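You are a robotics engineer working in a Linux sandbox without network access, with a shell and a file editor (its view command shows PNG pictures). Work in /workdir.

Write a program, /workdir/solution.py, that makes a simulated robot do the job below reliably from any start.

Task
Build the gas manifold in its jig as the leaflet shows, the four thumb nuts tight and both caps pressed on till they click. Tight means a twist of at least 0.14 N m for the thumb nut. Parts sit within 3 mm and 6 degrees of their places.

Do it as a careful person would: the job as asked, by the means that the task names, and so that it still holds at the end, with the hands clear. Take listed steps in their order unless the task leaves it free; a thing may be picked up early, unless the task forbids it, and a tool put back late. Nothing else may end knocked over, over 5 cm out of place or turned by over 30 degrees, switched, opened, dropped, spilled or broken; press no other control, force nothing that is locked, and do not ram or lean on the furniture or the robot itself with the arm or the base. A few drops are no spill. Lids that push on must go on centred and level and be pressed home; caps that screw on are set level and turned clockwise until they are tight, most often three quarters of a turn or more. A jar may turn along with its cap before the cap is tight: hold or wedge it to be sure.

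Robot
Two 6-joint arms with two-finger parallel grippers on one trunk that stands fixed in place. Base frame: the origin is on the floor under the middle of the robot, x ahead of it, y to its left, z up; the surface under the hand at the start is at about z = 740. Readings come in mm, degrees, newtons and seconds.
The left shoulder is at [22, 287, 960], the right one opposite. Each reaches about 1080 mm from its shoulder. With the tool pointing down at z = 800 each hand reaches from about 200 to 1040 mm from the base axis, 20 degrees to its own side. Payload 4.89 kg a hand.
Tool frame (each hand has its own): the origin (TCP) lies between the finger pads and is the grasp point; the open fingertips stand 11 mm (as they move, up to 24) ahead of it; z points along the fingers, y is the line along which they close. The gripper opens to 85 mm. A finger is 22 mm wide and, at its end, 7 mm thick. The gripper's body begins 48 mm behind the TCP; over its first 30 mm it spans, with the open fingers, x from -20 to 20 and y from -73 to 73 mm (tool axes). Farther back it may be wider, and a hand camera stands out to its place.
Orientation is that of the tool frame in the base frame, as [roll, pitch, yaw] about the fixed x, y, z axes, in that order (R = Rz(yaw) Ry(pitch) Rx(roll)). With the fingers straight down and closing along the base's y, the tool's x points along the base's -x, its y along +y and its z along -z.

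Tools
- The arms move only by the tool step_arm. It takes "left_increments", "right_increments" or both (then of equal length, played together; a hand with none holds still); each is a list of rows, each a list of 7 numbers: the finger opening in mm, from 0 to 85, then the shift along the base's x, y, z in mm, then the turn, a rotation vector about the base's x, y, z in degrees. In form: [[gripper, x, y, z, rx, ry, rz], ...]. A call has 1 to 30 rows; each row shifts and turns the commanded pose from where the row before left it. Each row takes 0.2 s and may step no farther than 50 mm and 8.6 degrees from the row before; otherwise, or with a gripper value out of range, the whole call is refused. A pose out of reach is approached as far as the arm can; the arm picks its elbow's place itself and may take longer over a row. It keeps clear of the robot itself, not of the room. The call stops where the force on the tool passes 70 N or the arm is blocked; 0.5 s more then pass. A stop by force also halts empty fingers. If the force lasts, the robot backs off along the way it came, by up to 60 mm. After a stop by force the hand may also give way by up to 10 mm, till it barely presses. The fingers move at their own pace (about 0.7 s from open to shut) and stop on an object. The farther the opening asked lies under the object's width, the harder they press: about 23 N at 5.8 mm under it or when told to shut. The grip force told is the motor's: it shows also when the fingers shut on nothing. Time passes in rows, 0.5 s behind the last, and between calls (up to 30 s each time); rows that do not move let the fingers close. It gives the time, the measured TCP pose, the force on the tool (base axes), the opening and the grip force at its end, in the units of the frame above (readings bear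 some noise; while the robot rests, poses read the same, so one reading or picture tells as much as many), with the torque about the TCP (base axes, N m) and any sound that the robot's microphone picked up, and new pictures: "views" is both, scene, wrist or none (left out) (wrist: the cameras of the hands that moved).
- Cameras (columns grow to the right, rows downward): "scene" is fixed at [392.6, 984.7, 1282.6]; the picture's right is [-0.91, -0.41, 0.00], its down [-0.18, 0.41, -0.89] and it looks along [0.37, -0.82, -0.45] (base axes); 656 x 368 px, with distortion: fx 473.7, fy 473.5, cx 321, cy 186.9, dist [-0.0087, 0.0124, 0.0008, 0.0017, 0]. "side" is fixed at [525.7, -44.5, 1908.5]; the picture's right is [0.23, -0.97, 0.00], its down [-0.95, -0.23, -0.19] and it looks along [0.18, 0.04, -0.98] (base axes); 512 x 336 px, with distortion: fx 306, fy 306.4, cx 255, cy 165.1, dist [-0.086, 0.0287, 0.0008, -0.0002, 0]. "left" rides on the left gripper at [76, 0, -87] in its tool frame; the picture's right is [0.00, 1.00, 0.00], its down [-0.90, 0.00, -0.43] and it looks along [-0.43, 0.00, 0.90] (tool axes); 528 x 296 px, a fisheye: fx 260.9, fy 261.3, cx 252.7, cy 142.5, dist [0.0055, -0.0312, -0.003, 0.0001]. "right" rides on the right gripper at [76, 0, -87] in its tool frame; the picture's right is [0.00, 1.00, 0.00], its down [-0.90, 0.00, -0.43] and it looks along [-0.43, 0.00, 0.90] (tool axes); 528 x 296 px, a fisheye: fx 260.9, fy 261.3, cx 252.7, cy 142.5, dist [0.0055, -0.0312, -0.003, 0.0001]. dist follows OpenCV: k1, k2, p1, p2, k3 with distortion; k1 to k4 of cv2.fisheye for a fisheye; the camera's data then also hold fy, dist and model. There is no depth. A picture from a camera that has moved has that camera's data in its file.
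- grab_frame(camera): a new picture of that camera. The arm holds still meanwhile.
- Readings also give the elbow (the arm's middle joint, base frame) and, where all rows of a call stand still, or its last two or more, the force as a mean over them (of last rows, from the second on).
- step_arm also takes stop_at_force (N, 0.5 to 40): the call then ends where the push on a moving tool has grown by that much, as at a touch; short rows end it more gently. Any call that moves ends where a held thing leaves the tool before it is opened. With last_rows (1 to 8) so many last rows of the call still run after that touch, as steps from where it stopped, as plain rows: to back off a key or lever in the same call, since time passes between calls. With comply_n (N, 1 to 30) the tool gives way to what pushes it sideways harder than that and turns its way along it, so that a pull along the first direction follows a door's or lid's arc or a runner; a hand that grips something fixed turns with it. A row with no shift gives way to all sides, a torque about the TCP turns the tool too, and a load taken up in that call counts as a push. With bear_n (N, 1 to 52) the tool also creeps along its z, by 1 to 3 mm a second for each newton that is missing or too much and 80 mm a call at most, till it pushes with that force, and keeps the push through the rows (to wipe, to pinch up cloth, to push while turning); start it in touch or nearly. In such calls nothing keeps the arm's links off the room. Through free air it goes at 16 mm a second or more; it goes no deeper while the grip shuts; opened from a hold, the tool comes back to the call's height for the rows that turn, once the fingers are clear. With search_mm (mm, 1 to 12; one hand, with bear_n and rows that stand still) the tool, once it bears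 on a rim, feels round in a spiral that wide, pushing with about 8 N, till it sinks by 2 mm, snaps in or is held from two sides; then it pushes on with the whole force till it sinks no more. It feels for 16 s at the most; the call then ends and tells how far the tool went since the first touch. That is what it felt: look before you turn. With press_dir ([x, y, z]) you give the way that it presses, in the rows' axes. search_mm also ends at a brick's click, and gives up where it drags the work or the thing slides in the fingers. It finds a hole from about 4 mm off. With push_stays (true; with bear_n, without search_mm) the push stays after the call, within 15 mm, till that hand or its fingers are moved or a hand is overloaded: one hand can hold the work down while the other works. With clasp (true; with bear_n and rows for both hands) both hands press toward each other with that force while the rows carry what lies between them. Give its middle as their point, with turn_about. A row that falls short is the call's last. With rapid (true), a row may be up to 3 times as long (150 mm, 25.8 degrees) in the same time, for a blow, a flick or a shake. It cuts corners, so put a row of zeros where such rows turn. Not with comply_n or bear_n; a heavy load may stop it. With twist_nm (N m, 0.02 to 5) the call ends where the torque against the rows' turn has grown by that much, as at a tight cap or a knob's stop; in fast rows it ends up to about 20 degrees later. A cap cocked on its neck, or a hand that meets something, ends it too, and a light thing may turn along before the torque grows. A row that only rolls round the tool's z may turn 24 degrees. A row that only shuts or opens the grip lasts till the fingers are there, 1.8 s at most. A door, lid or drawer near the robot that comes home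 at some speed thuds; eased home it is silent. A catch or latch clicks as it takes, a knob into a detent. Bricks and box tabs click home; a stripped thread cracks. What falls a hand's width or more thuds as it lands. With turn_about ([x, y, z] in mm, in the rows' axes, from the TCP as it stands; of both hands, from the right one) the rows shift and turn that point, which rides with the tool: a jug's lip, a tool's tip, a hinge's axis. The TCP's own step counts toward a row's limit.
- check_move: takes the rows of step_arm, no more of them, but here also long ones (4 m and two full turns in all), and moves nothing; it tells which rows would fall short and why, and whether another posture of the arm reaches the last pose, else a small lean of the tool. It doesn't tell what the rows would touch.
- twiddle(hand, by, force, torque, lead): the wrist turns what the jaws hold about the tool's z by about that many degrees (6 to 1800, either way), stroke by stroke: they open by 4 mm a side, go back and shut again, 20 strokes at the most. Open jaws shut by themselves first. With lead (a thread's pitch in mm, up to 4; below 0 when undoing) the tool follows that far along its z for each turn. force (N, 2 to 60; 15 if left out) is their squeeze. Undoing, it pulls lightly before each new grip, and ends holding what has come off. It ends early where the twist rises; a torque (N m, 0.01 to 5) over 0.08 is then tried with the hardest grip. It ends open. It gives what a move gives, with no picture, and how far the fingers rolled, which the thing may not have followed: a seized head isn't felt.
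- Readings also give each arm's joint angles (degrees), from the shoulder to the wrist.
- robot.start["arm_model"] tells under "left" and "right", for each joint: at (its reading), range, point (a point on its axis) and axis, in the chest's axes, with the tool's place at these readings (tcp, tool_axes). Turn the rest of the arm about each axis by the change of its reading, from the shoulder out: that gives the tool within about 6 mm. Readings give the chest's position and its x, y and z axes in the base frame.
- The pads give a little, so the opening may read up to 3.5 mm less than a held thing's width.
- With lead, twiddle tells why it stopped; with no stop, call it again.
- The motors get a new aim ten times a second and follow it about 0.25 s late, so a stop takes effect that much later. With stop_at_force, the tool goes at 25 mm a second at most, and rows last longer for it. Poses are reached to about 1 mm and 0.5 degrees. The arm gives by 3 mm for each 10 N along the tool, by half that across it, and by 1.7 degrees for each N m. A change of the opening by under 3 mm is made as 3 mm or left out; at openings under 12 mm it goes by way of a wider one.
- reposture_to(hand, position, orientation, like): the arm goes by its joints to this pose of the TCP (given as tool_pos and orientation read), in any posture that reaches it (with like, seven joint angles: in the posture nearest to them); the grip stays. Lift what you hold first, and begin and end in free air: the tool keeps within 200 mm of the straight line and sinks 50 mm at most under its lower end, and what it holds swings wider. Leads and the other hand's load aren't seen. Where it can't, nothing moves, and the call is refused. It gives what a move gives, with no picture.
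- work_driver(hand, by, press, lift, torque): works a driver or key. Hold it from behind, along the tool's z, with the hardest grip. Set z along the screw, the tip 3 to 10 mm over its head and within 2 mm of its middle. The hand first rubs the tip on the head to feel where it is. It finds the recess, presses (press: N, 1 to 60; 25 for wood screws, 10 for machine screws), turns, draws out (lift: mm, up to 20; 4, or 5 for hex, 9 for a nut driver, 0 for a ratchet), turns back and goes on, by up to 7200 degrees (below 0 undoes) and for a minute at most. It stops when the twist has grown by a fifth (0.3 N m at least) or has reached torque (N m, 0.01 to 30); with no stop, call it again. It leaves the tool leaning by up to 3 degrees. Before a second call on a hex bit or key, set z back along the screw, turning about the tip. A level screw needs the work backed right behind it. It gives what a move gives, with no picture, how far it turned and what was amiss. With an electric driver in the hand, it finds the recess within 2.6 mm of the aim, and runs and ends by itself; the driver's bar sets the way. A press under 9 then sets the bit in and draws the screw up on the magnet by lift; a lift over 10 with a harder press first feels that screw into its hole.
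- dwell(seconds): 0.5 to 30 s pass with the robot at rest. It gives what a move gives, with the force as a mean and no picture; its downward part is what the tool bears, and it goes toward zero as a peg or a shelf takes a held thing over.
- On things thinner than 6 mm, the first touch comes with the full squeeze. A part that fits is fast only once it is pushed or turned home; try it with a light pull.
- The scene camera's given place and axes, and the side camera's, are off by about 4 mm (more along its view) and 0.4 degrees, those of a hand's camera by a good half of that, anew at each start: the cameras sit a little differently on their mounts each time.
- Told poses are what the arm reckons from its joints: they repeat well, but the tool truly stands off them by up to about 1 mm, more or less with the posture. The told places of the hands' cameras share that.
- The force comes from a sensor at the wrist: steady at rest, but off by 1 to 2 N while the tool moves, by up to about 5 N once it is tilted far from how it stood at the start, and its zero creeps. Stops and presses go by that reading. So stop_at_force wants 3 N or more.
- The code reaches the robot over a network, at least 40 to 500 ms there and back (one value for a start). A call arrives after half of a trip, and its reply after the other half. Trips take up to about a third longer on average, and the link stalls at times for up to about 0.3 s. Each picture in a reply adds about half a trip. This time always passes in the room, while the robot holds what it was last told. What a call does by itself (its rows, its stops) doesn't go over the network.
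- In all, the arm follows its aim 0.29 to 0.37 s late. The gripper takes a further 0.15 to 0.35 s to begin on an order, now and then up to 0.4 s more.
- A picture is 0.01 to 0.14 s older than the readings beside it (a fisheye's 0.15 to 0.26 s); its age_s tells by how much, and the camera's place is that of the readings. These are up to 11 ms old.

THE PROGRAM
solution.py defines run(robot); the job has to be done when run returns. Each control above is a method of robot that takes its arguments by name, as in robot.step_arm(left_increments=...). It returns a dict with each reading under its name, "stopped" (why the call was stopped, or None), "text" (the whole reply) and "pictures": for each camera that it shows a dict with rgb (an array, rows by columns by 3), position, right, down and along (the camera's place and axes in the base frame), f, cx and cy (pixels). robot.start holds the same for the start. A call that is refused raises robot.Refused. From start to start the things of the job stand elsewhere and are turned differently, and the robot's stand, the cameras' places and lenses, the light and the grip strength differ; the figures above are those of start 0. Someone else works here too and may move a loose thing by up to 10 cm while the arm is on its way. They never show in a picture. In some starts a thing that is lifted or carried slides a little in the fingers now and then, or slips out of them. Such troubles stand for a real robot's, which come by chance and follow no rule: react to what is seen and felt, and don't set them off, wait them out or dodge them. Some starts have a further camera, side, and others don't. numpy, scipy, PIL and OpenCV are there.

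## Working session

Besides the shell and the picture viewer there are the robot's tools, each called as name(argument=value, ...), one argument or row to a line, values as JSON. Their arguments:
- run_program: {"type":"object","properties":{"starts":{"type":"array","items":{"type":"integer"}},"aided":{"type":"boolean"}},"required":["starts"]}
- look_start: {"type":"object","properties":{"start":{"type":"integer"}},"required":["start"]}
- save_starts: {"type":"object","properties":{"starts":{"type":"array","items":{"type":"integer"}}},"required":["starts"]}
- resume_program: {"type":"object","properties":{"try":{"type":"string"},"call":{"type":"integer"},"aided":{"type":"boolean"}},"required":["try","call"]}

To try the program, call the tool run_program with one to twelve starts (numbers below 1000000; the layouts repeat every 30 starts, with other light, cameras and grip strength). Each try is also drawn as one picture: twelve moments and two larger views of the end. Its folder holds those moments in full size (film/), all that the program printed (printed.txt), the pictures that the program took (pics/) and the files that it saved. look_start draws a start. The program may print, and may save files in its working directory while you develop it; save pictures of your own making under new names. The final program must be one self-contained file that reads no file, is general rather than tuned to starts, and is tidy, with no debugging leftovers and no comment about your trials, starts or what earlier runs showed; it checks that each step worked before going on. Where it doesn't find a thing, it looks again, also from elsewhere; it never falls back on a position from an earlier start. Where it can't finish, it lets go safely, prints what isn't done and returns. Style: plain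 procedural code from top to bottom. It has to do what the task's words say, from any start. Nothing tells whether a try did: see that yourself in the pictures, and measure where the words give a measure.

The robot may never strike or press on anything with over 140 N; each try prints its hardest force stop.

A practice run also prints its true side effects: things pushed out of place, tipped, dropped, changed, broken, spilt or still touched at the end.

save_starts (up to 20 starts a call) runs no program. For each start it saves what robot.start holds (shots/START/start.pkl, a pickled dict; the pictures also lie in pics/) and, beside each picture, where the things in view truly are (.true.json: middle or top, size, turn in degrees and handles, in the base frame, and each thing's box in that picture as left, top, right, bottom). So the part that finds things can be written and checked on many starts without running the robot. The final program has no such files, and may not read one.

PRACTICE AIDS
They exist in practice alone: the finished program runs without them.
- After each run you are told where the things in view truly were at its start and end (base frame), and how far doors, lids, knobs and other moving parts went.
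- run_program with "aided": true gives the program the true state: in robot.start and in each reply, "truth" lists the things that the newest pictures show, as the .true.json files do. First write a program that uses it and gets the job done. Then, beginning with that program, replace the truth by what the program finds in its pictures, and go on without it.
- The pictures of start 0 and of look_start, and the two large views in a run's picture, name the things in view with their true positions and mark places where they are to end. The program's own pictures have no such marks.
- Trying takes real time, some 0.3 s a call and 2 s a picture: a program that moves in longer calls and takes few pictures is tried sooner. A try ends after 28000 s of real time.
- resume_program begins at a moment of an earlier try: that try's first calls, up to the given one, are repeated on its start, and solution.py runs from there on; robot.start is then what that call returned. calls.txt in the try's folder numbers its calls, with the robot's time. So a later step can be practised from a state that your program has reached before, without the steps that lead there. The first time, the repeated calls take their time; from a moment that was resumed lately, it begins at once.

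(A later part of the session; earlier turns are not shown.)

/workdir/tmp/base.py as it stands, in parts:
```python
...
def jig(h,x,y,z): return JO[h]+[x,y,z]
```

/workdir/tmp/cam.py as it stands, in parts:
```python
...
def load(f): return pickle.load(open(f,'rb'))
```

View /workdir/tmp/a.png

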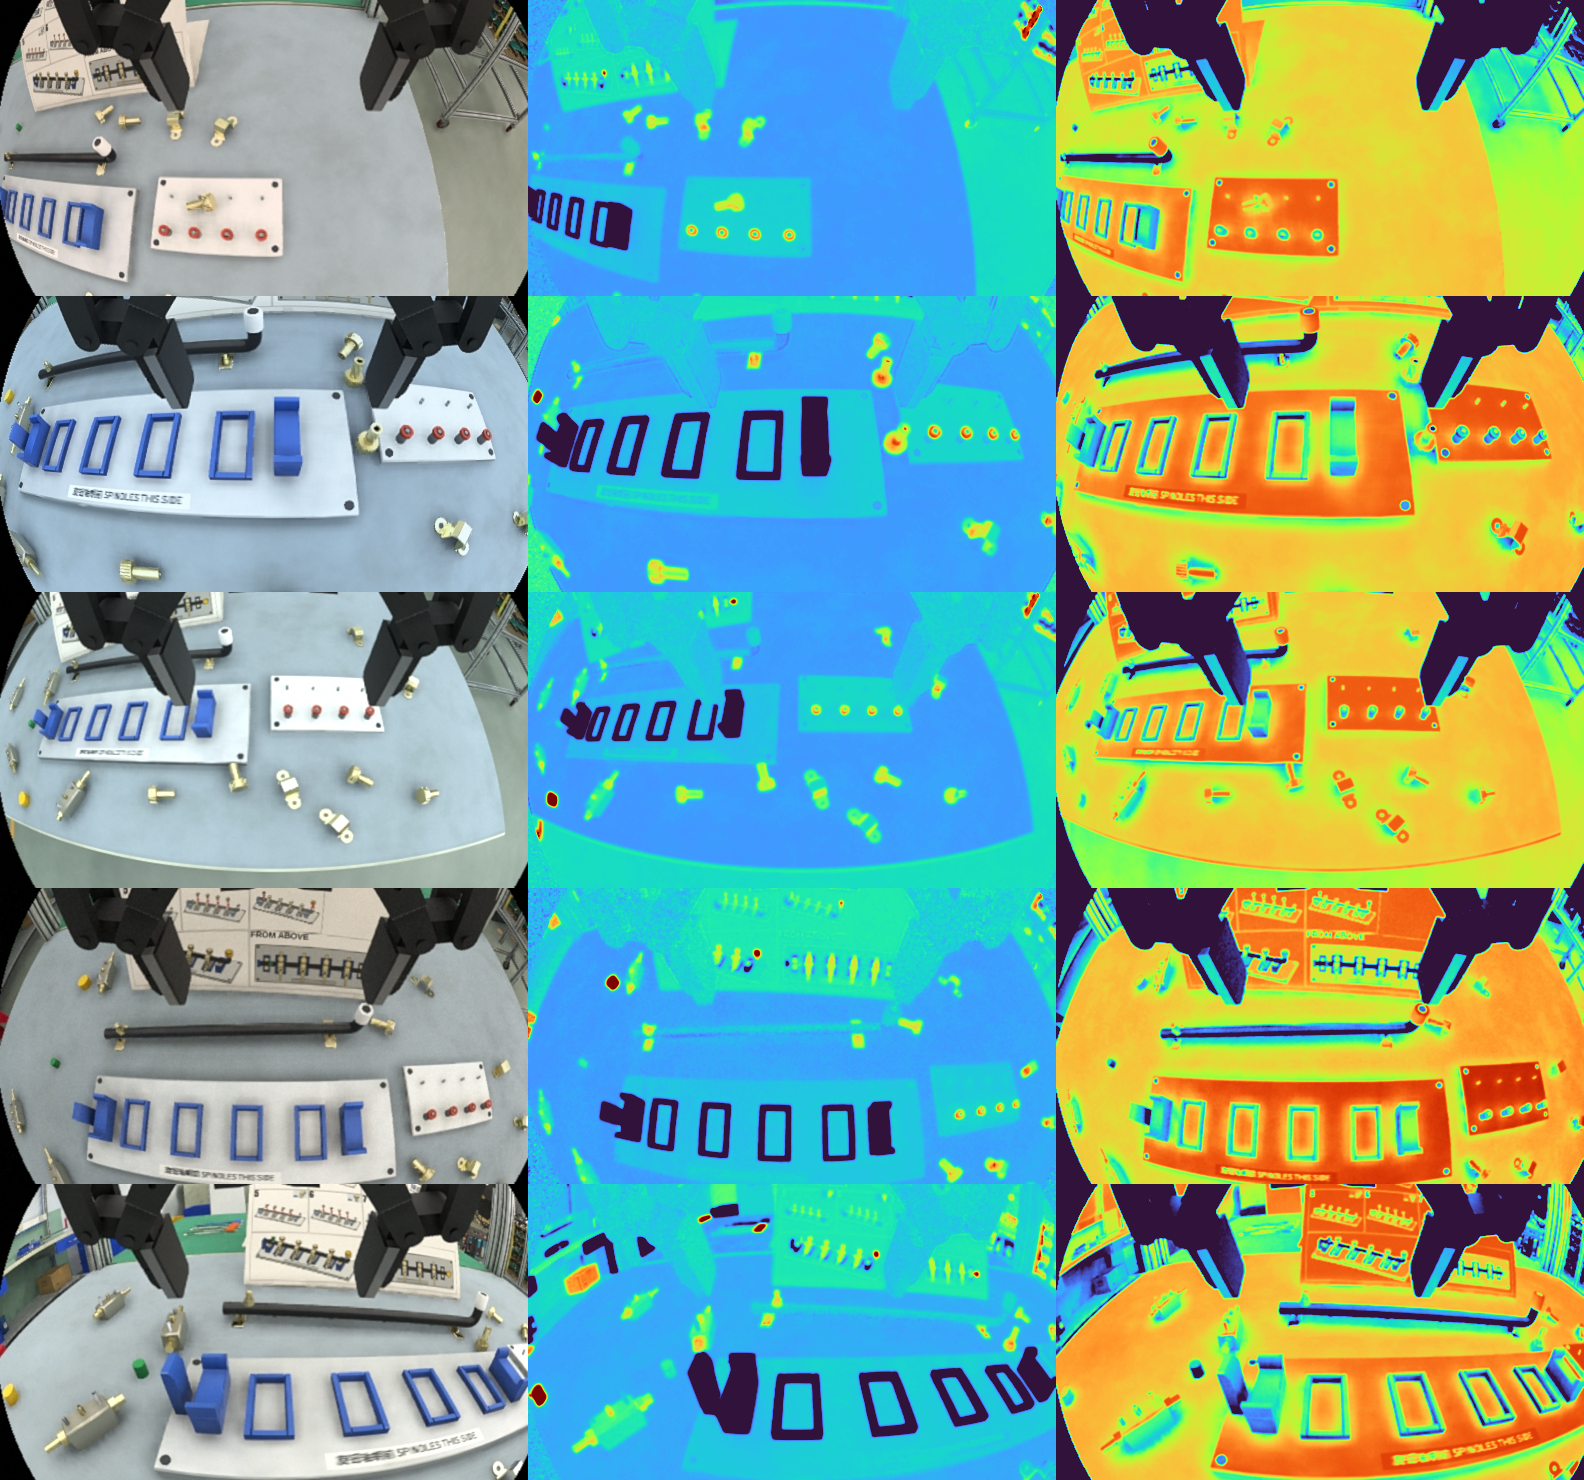

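```bash
cd /workdir; mkdir -p old; cp src/a_geom.py old/; cat > src/a_geom.py <<'EOF'
"""Builds the gas manifold in its jig.

The hand cameras survey the table and are calibrated on the jig. Then, in the leaflet's
order, each part is found, looked at from close by, gripped, felt into its seat and checked.
Lengths are in mm, angles in degrees, and poses are 4 x 4 matrices in the base frame.
"""
import functools

import cv2
import numpy as np
from scipy import ndimage
from scipy.spatial.transform import Rotation

X, Y, UP = np.eye(3)
TABLE = 740.0
world = {}


# ---------------------------------------------------------------- poses

def turn(vector):
    """Rotation matrix of a rotation vector in degrees."""
    return cv2.Rodrigues(np.radians(np.asarray(vector, float)))[0]


def turn_vector(matrix):
    return Rotation.from_matrix(matrix).as_rotvec(degrees=True)


def pose(position=(0, 0, 0), rotation=None):
    result = np.eye(4)
    result[:3, 3] = position
    if rotation is not None:
        result[:3, :3] = rotation
    return result


def yawed(degrees, position=(0, 0, 0)):
    return pose(position, turn(degrees * UP))


def inverse(p):
    return pose(-p[:3, :3].T @ p[:3, 3], p[:3, :3].T)


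def apply(p, points):
    return np.asarray(points, float) @ p[:3, :3].T + p[:3, 3]


def shifted(p, shift):
    return pose(p[:3, 3] + shift, p[:3, :3])


def turned_about(p, vector, point):
    rotation = turn(vector)
    return pose(point + rotation @ (p[:3, 3] - point), rotation @ p[:3, :3])


def unit(v):
    return v / (np.linalg.norm(v, axis=-1, keepdims=True) + 1e-12)


def angle(a, b):
    return np.degrees(np.arccos(np.clip((unit(a) * unit(b)).sum(-1), -1, 1)))


def swing(a, b):
    """The shortest rotation vector that turns direction a into b."""
    axis = np.cross(a, b)
    return (unit(axis) if axis.any() else X) * angle(a, b)


def distance(a, b):
    return float(np.linalg.norm(np.subtract(a, b)))


def ramp(value, low, high):
    return np.clip((value - low) / (high - low), 0, 1)


# ---------------------------------------------------------------- shapes

def extrude(outline, axis, start, end):
    """A convex solid is a pair of matching polygons."""
    outline = np.array(outline, float)
    return np.array([np.insert(outline, axis, start, 1), np.insert(outline, axis, end, 1)])


def box(x, y, z):
    return extrude([(x[0], y[0]), (x[1], y[0]), (x[1], y[1]), (x[0], y[1])], 2, *z)


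def circle(centre, radius, sides=20):
    a = 2 * np.pi * (np.arange(sides) + 0.5) / sides
    return np.array(centre, float) + radius * np.c_[np.cos(a), np.sin(a)]


def rod(axis, centre, start, end, radius, end_radius=None):
    """Cylinder or cone along a coordinate axis."""
    return np.array([np.insert(circle(centre, radius), axis, start, 1),
                     np.insert(circle(centre, end_radius or radius), axis, end, 1)])


def shape(solids, rings=(), spacing=2.0):
    """Face planes and edge samples of convex solids; rings (x, y, z, radius) are marks on top faces."""
    planes, skins, samples = [], [], []
    for low, high in solids:
        sides = np.arange(len(low))
        after = np.roll(sides, -1)
        normals = unit(np.vstack([np.cross(low[after] - low, high - low),
                                  [np.cross(end[1] - end[0], end[2] - end[1]) for end in (low, high)]]))
        on_face = np.vstack([low, low[0], high[0]])
        normals *= np.sign(((on_face - (low + high).mean(0) / 2) * normals).sum(1))[:, None]
        planes.append(np.c_[normals, (normals * on_face).sum(1)])
        start, end = np.vstack([low, high, low]), np.vstack([low[after], high[after], high])
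        face1 = normals[np.tile(sides, 3)]
        face2 = normals[np.r_[0 * sides - 2, 0 * sides - 1, np.roll(sides, 1)]]
        counts = np.maximum(np.round(np.linalg.norm(end - start, axis=1) / spacing), 1).astype(int)
        edge = np.repeat(np.arange(len(counts)), counts)
        share = np.concatenate([(np.arange(count) + 0.5) / count for count in counts])
        points = start[edge] + (end - start)[edge] * share[:, None]
        samples.append(np.c_[points, unit(end - start)[edge], face1[edge], face2[edge]])
        skins.append(np.vstack([low, high, points[counts[edge] * spacing > 60][::3]]))
    for x, y, z, radius in rings:
        samples += [[[x + radius * u, y + radius * v, z, -v, u, 0, *UP, u, v, 0]] for u, v in circle((0, 0), 1)]
    points, along, face1, face2 = np.split(np.vstack(samples), 4, 1)
    skin = np.vstack(skins)
    return {"planes": planes, "all_planes": np.vstack(planes),
            "first_planes": np.cumsum([0] + [len(p) for p in planes[:-1]]),
            "skin": skin, "skin_cuts": np.cumsum([len(s) for s in skins[:-1]], dtype=int),
            "points": points, "along": along, "face1": face1, "face2": face2,
            "middle": points.mean(0), "radius": np.linalg.norm(skin - points.mean(0), axis=1).max()}


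def hidden(body, points, eye):
    """Which points the body hides from the eye (all in the body's frame)."""
    normals, offsets = body["all_planes"][:, :3], body["all_planes"][:, 3] - 0.15
    rate = unit(eye - points) @ normals.T
    rate[np.abs(rate) < 1e-9] = 1e-9
    crossing = (offsets - points @ normals.T) / rate
    enter = np.maximum.reduceat(np.where(rate < 0, crossing, 0), body["first_planes"], 1)
    leave = np.minimum.reduceat(np.where(rate > 0, crossing, 1e6), body["first_planes"], 1)
    return (np.maximum(enter, 0) < leave).any(1)


def visible_edges(body, eye, outline_only):
    """The edge samples that show from the eye, and the direction that leads off the body at each."""
    towards = unit(eye - body["points"])
    front1, front2 = ((towards * body[face]).sum(1) > 0 for face in ("face1", "face2"))
    sharp = (body["face1"] * body["face2"]).sum(1) < 0.6
    index = np.flatnonzero((front1 != front2) | (front1 & sharp & (not outline_only)))
    points, towards = body["points"][index], towards[index]
    outward = unit(np.cross(towards, body["along"][index]))
    outward *= np.sign((outward * (body["face1"] + body["face2"])[index]).sum(1))[:, None]
    probes = points + 0.4 * outward - 500 * unit(eye - points - 0.4 * outward) if outline_only else points
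    shown = ~hidden(body, probes, eye)
    return points[shown], outward[shown]


EOF
cat > src/b_models.py <<'EOF'
# ---------------------------------------------------------------- the things of the job

POCKETS = (112.5, 37.5, -37.5, -112.5)
PLATE_TOP, TRAY_TOP, VALVE_TOP, REST_TOP = 12.0, 8.0, 38.0, 33.3
STUD, TEST_POINT, INLET = 19.5, 145.5, -197.0
NUT_TOP, THREAD_LENGTH, THREAD_LEAD, TIGHT = 74.85, 4.7, 0.8, 0.2


def jig_blocks():
    """The blue pockets, pipe rests and end stop. The origin lies amid the pockets."""
    solids = [extrude([(181.4, 12), (191.6, 12), (191.6, 59), (185.2, 59), (181.4, 53.4)], 0, -12, 12)]
    for s in (-1, 1):
        wall = np.array([(0, 12), (6, 12), (6, 19), (1.4, 19), (0, 16.6)]) * (s, 1)
        for y in POCKETS:
            solids += [extrude(wall + (y + s * 12.6, 0), 0, -33.6, 33.6),
                       extrude(wall + (s * 27.6, 0), 1, y - 12.6, y + 12.6)]
        ear = np.array([(22.9, REST_TOP), (29.8, REST_TOP), (29.8, 45), (25.65, 45), (22.9, 40.6)])
        solids.append(box((-29.8, 29.8), (s * 149.2, s * 170.8), (12, REST_TOP)))
        solids += [extrude(ear * (side, 1), 1, s * 149.2, s * 170.8) for side in (-1, 1)]
    return solids


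def jig_shape():
    screws = [(x, y, PLATE_TOP + 0.5, 4.35) for x in (-57, 57) for y in (-213.5, 188.5)]
    return shape([box((-65, 65), (-221.5, 196.5), (0, PLATE_TOP))] + jig_blocks(), screws, 3.0)


def tray_shape():
    solids = [box((-49.4, 49.4), (-84.5, 84.5), (0, TRAY_TOP))]
    for y in (-60, -20, 20, 60):
        solids += [rod(2, (-26, y), TRAY_TOP, 22, 5.3), rod(2, (-26, y), 22, 28, 3),
                   rod(2, (22.4, y), TRAY_TOP, 16, 2)]
    return shape(solids, [(x, y, TRAY_TOP + 0.5, 4.35) for x in (-41, 41) for y in (-76.2, 76.2)], 3.0)


def valve_shape():
    """The long spindle points along -x."""
    def slab(x, y, z, chamfer):
        corners = [(x - chamfer, -y), (x, chamfer - y), (x, y - chamfer), (x - chamfer, y)]
        return [(s * u, s * v, z) for s in (1, -1) for u, v in corners]
    axis = (0, 16.3)
    return shape([np.array([slab(26.9, 12, 0, 2), slab(26.9, 12, 24, 2)]),
                  np.array([slab(26.9, 12, 24, 2), slab(24.9, 10, 26, 0.8)]),
                  rod(0, axis, -26.9, -36, 7.7), rod(0, axis, -36, -58.3, 3.6),
                  rod(0, axis, 26.9, 34, 6.6), rod(0, axis, 34, 43.2, 5), rod(2, (0, 0), 26, 36, 3.2),
                  rod(2, (-STUD, 0), 26, 35, 2.35), rod(2, (STUD, 0), 26, 40, 2.5)])


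def saddle_shape():
    solids = [box((-6, 6), (-9, 9), (21.15, 23))]
    for s in (-1, 1):
        solids += [box((s * 9.05, s * 10.9), (-9, 9), (0, 17.5)), box((s * 10.9, s * 13.5), (-9, 9), (0, 1.85)),
                   extrude([(s * 10.9, 17.5), (s * 6, 23), (s * 5.3, 21.15), (s * 9.05, 16.8)], 1, -9, 9),
                   rod(2, (s * STUD, 0), 0, 1.85, 8.17)]
    return shape(solids)


def pipe_shape():
    """The origin lies between the feet, and the closed end points along +y."""
    def section(a):
        return [(u, INLET + 13 - (13 + v) * np.sin(a), 28 - (13 + v) * np.cos(a)) for u, v in circle((0, 0), 8)]
    cuts = np.linspace(INLET + 13, 172, 10)
    solids = [rod(1, (0, 15), start, end, 8) for start, end in zip(cuts, cuts[1:])]
    solids += [np.array([section(a), section(a + np.pi / 6)]) for a in np.arange(3) * np.pi / 6]
    solids += [box((-22, 22), (y - 7.5, y + 7.5), (0, 2)) for y in (-160, 160)]
    return shape(solids + [rod(1, (0, 15), 172, 181, 8.8), rod(2, (0, INLET), 28, 45, 8),
                           rod(2, (0, INLET), 45, 66.5, 10), rod(2, (0, TEST_POINT), 22, 27, 7),
                           rod(2, (0, TEST_POINT), 27, 41.5, 4.2)], spacing=3.0)


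def fingertip(opening):
    """How far the fingertips stand ahead of the TCP."""
    return float(np.interp(opening, [0, 20, 30, 40, 60, 85], [23.8, 24.1, 23.3, 22.1, 18.7, 10.5]))


@functools.lru_cache(None)
def gripper(opening):
    """Shapes of the fingers, of their links and of the bulk of the hand, in the tool frame."""
    y, z = opening / 2, fingertip(opening)
    knuckle = np.interp(opening, [0, 40, 85], [62, 67, 72]), np.interp(opening, [0, 40, 85], [-62, -72, -90])
    fingers, links = [], []
    for s in (-1, 1):
        fingers += [box((-11, 11), (s * y, s * (y + 7)), (z - 38, z)),
                    box((-9, 9), (s * (y + 7), s * (y + 12.5)), (z - 38, z - 5))]
        follower = [(y - 1, z - 38), (y + 13, z - 38), (y + 34, z - 45), (y + 36, z - 56), (y - 1, z - 56)]
        coupler = [(y + 34, z - 45), knuckle, (knuckle[0] - 14, knuckle[1]), (y + 22, z - 52)]
        inner = [(y - 1, z - 46), (y + 14, z - 46), (24, -80), (5, -80)]
        links += [extrude(np.array(outline) * (s, 1), 0, -half, half)
                  for outline, half in ((follower, 14), (coupler, 12), (inner, 19.5))]
    links.append(box((-15, 15), (-25, 25), (-70, -48)))
    bulk = [box((-20, 20), (-40, 40), (-100, -66)), rod(2, (0, 0), -200, -100, 40),
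            box((-55, -29), (-19, 19), (-120, -80)),
            extrude([(64, -94), (89, -82), (100, -105), (38, -126), (38, -114)], 1, -14, 14)]
    return {"fingers": shape(fingers, spacing=3.0), "in_view": shape(fingers + links, spacing=50.0),
            "bulk": shape(links + bulk, spacing=12.0)["points"]}


def pinches(centre, width, closing, tilts, holds, roll=0):
    """Grips that close along an axis of the part and come from above it, or tilted about that axis.

    A hold tells how far the pads reach past the centre, how far they stand aside, and its cost.
    """
    grips = []
    for tilt in tilts:
        rolled = turn(roll * np.cross(closing, UP))
        z = rolled @ turn(tilt * closing) @ -UP
        for y in (rolled @ closing, rolled @ -closing):
            x = np.cross(y, z)
            for depth, aside, cost in holds:
                tcp = centre + (depth - fingertip(width)) * z + aside * x
                grips.append({"tool": pose(tcp, np.c_[x, y, z]), "width": width, "cost": cost,
                              "centre": np.array(centre, float)})
    return grips


def rest(down, rank, leans=((0, 0, 0),)):
    """A way to lie. Rank counts the regrips back to upright; let go at one of the leans, it falls this way."""
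    return {"down": unit(np.array(down, float)), "rank": rank, "leans": leans}


def part(body, paint, symmetry, rests, grips, entry, drop):
    """entry: height over the seat where it first meets its guides; drop: how far it may fall home."""
    return {"body": body, "paint": paint, "symmetry": symmetry, "rests": rests, "grips": grips,
            "entry": entry, "drop": drop, "tools": np.array([g["tool"] for g in grips]),
            "widths": np.array([g["width"] for g in grips]), "costs": np.array([g["cost"] for g in grips]),
            "turns": np.array([yawed(a) for a in range(0, 360, symmetry)])}


def cap_part(paint, radius, height, entry):
    body = shape([rod(2, (0, 0), 0, height - 1, radius), rod(2, (0, 0), height - 1, height, radius, radius - 1)])
    grips = pinches((0, 0, height - 7), 2 * radius, Y, (0, 8, 16, 24, 32, 45), [(4, 0, 0), (0, 0, 1)])
    grips += pinches((0, 0, height / 2), 2 * radius, Y, (45, 135), [(1, 0, 2), (2, 6, 3), (2, -6, 3)])
    return part(body, paint, 15, [rest(-UP, 0), rest(X, 1), rest(UP, 2)], grips, entry, 0)


def make_parts():
    corners = [(2, 7, 2), (2, -7, 2)]
    valve = pinches((0, 0, 17), 24, Y, (0, 10, -10, 20, -20, 30, -30, 40, -40), [(6, 0, 0), (1, 0, 1)])
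    seal = pinches((0, 0, 2), 14, Y, (0, 8, 16, 24, 32), [(3.2, 0, 0), (1.2, 0, 1), (1, 7, 2), (1, -7, 2)])
    saddle = pinches((0, 0, 17), 18, Y, (0, 10, 20, 30, 40), [(5, 0, 0), (2, 0, 0.7), (-1, 0, 1.5)])
    saddle += pinches((0, 0, 12), 18, Y, (55, 70, 85, 100, 115, 130, 145, 180), [(3, 0, 1)] + corners)
    nut = pinches((0, 0, 30), 22, Y, (0, 20, 28, 35, 42, 50), [(4, 0, 0), (1.5, 0, 1)] + corners)
    nut += pinches((0, 0, 9), 11, Y, (105, 125, 135, 145), [(2, 0, 1)])
    pipe = []
    for side in (-1, 1):
        valve += pinches((-39, 0, 16.3), 15.4, Y, (0,), [(2, 0, 3)], side * 68)
        saddle += pinches((0, 2.5 * side, 13), 21.8, X, (45 * side,), [(2, 0, 3), (0, 0, 3.5)])
    for roll in (0, 10, -10, 20, -20, 30, -30, 65, -65):
        pipe += pinches((0, -12, 15), 16, X, (0, 12, -12, 24, -24), [(8, 0, 0), (4, 0, 1)], roll)
    return {
        "valve": part(valve_shape(), "brass", 360,
                      [rest(-UP, 0, [0 * X, 22 * X, -22 * X]), rest(Y, 1), rest(-Y, 1)], valve, 7, 3),
        "seal": part(shape([rod(2, (0, 0), 0, 4, 7)]), "red", 15, [rest(-UP, 0), rest(X, 1)], seal, 10, 6),
        "pipe": part(pipe_shape(), "black", 360,
                     [rest(-UP, 0, [0 * Y, 35 * Y, -35 * Y]), rest((65, 0, 12), 1), rest((-65, 0, 12), 1)],
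                     pipe, 19, 1),
        "saddle": part(saddle_shape(), "brass", 180,
                       [rest(-UP, 0, [0 * Y, 20 * Y, 40 * Y]), rest(Y, 1), rest((0.7, 0, 0.72), 1), rest(UP, 2)],
                       saddle, 18, 8),
        "nut": part(shape([rod(2, (0, 0), 0, 25, 5.5), rod(2, (0, 0), 25, 35, 11)]), "brass", 15,
                    [rest((25, 0, -5.5), 0, [0 * Y, 20 * Y]), rest(UP, 1), rest(-UP, 1)], nut, 7.5, 0),
        "test point cap": cap_part("green", 7.45, 17, 10.5),
        "inlet cap": cap_part("yellow", 13.4, 18, 13),
    }


def make_seats():
    """Where the parts go in the jig's frame, in the leaflet's order. A nut's seat is the top of its thread."""
    places = [("valve", (0, y, PLATE_TOP)) for y in POCKETS] + [("seal", (0, y, VALVE_TOP)) for y in POCKETS]
    places += [("pipe", (0, 0, REST_TOP))] + [("saddle", (0, y, VALVE_TOP)) for y in POCKETS]
    places += [("nut", (STUD, y, NUT_TOP + THREAD_LENGTH - 35)) for y in POCKETS]
    places += [("test point cap", (0, TEST_POINT, 64.5)), ("inlet cap", (0, INLET, 87))]
    return [{"kind": kind, "place": np.array(place, float), "thing": None} for kind, place in places]


JIG, JIG_BLOCKS, TRAY, PARTS = jig_shape(), shape(jig_blocks()), tray_shape(), make_parts()


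EOF
cat src/a_geom.py src/b_models.py > tmp/m.py; cd tmp; time python -c "
from m import *
for k,p in PARTS.items(): print(k,len(p['body']['points']),len(p['grips']),len(p['turns']),p['body']['middle'].round(1),round(p['body']['radius']))
g=gripper(30); print(len(g['fingers']['points']),len(g['bulk']),len(JIG['points']))
import pickle
print(pickle.load(open('../runs/013_start0/left_c3.pkl','rb'))['pic']['right'])
"; grep -m3 -o "stopped in row.*" ../runs/0{08,10,12}*/printed.txt | cut -c1-200; python -c "
import pickle
d=pickle.load(open('../runs/012_start0/n_in.pkl','rb')); print(d['last']['text'][-700:]); print(d['last'].keys())
d=pickle.load(open('../runs/012_start0/g_search.pkl','rb')); print({k:v for k,v in d['last'].items() if k not in('truth','text','arm_model')})"
```

```text
valve 1496 40 1 [-4.3 -0.  21. ] 55
seal 80 40 24 [-0. -0.  2.] 7
pipe 3780 180 1 [ -0.  -21.7  18.4] 203
saddle 532 86 2 [ 0.  -0.   9.5] 29
nut 460 56 24 [-0.   0.  19.3] 20
test point cap 260 36 24 [-0.  0. 10.] 12
inlet cap 340 36 24 [-0.  -0.  11.1] 17
328 540 2926
[ 3.7e-03  1.0e+00 -3.0e-04]
../runs/008_start0/printed.txt:stopped in row 11 (right hand): the forc []
../runs/008_start0/printed.txt:stopped in row 11 (right hand): the forc []
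../runs/008_start0/printed.txt:stopped in row 10 (right hand): the forc []
../runs/010_start0/printed.txt:stopped in row 8 (left hand): the force  []
../runs/010_start0/printed.txt:stopped in row 8 (right hand): the force []
../runs/010_start0/printed.txt:stopped in row 9 (right hand): the force []
../runs/012_start0/printed.txt:stopped in row 9 (left hand): the force  []
../runs/012_start0/printed.txt:stopped in row 3 (left hand): it sank an ['the left tool went since the first touch: [-1.0, 0.0, -7.5]']
../runs/012_start0/printed.txt:stopped in row 3 (left hand): it sank and bears again, or is held from two sides; the commanded pose is now the measured one left to go -7.401810884216843
gles: [5.9, 44.2, 0.0, 98.9, 184.9, 94.1, 4.3]
left_elbow: [354.0, 383.0, 1264.0]
right_tool_pos: [600.5, -350.7, 949.0]
right_orientation: [179.9, 0.0, -179.8]
right_contact_force: [-0.4, 0.1, -0.5]
right_torque: [-0.04, -0.09, 0.0]
right_opening: 24.0
right_grasp_force: 0.1
right_joint angles: [-7.0, 11.2, 0.0, 107.1, 118.3, 89.9, -7.2]
right_elbow: [143.0, -422.9, 1377.0]
left joints allow a turn about the tool's z of: [180.0, -170.0]
chest position: [0.0, 0.1, 959.9]
chest axes: [[1.0, 0.0, 0.0], [0.0, 1.0, 0.0], [0.0, 0.0, 1.0]]
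stopped in row 9 (left hand): the force on the tool changed by as much as was asked; the commanded pose now lies on the row's line, as far along as the tool got
dict_keys(['stopped', 'text', 'clock', 'left_tool_pos', 'left_orientation', 'left_contact_force', 'left_torque', 'left_opening', 'left_grasp_force', 'left_joint angles', 'left_elbow', 'right_tool_pos', 'right_orientation', 'right_contact_force', 'right_torque', 'right_opening', 'right_grasp_force', 'right_joint angles', 'right_elbow', 'chest position', 'chest axes', 'taken', 'truth', 'arm_model', "left joints allow a turn about the tool's z of", 'left_mean force', 'right_mean force', 'stopped in row 9 (left hand)'])
{'stopped': 'stopped in row 3 (left hand): it sank and bears again, or is held from two sides; the commanded pose is now the measured one', 'clock': 435.6, 'left_tool_pos': [806.1, 258.4, 834.3], 'left_orientation': [179.7, -0.2, 179.7], 'left_contact_force': [-0.1, 0.0, 0.7], 'left_torque': [0.01, 0.02, 0.0], 'left_opening': 14.9, 'left_grasp_force': 22.5, 'left_joint angles': [2.2, 45.7, 0.0, 71.6, 117.1, 90.2, 1.9], 'left_elbow': [364.0, 401.0, 1257.0], 'right_tool_pos': [600.4, -350.7, 949.0], 'right_orientation': [179.9, 0.0, -179.8], 'right_contact_force': [-0.6, 0.6, -0.6], 'right_torque': [-0.12, -0.08, 0.01], 'right_opening': 24.0, 'right_grasp_force': 0.1, 'right_joint angles': [-7.0, 11.2, 0.0, 107.1, 118.3, 89.9, -7.2], 'right_elbow': [143.0, -422.9, 1377.0], 'chest position': [0.0, 0.1, 959.9], 'chest axes': [[1.0, 0.0, 0.0001], [0.0, 1.0, 0.0], [-0.0001, 0.0, 1.0]], 'taken': '', "left joints allow a turn about the tool's z of": [170.0, -170.0], 'left_mean force': [-0.86, 0.37, 9.47], 'right_mean force': [-0.47, 0.62, -0.5], 'stopped in row 9 (left hand)': "the force on the tool changed by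 as much as was asked; the commanded pose now lies on the row's line, as far along as the tool got", 'the left tool went since the first touch': [1.4, 0.7, -3.3], 'stopped in row 3 (left hand)': 'it sank and bears again, or is held from two sides; the commanded pose is now the measured one', 'fingers rolled': 31.0, 'strokes': 2, 'stopped in row 17 (left hand)': "the force on the tool changed by as much as was asked; the commanded pose now lies on the row's line, as far along as the tool got", 'heard': 'snap'}
real	0m0.488s
user	0m0.493s
sys	0m0.095s
```

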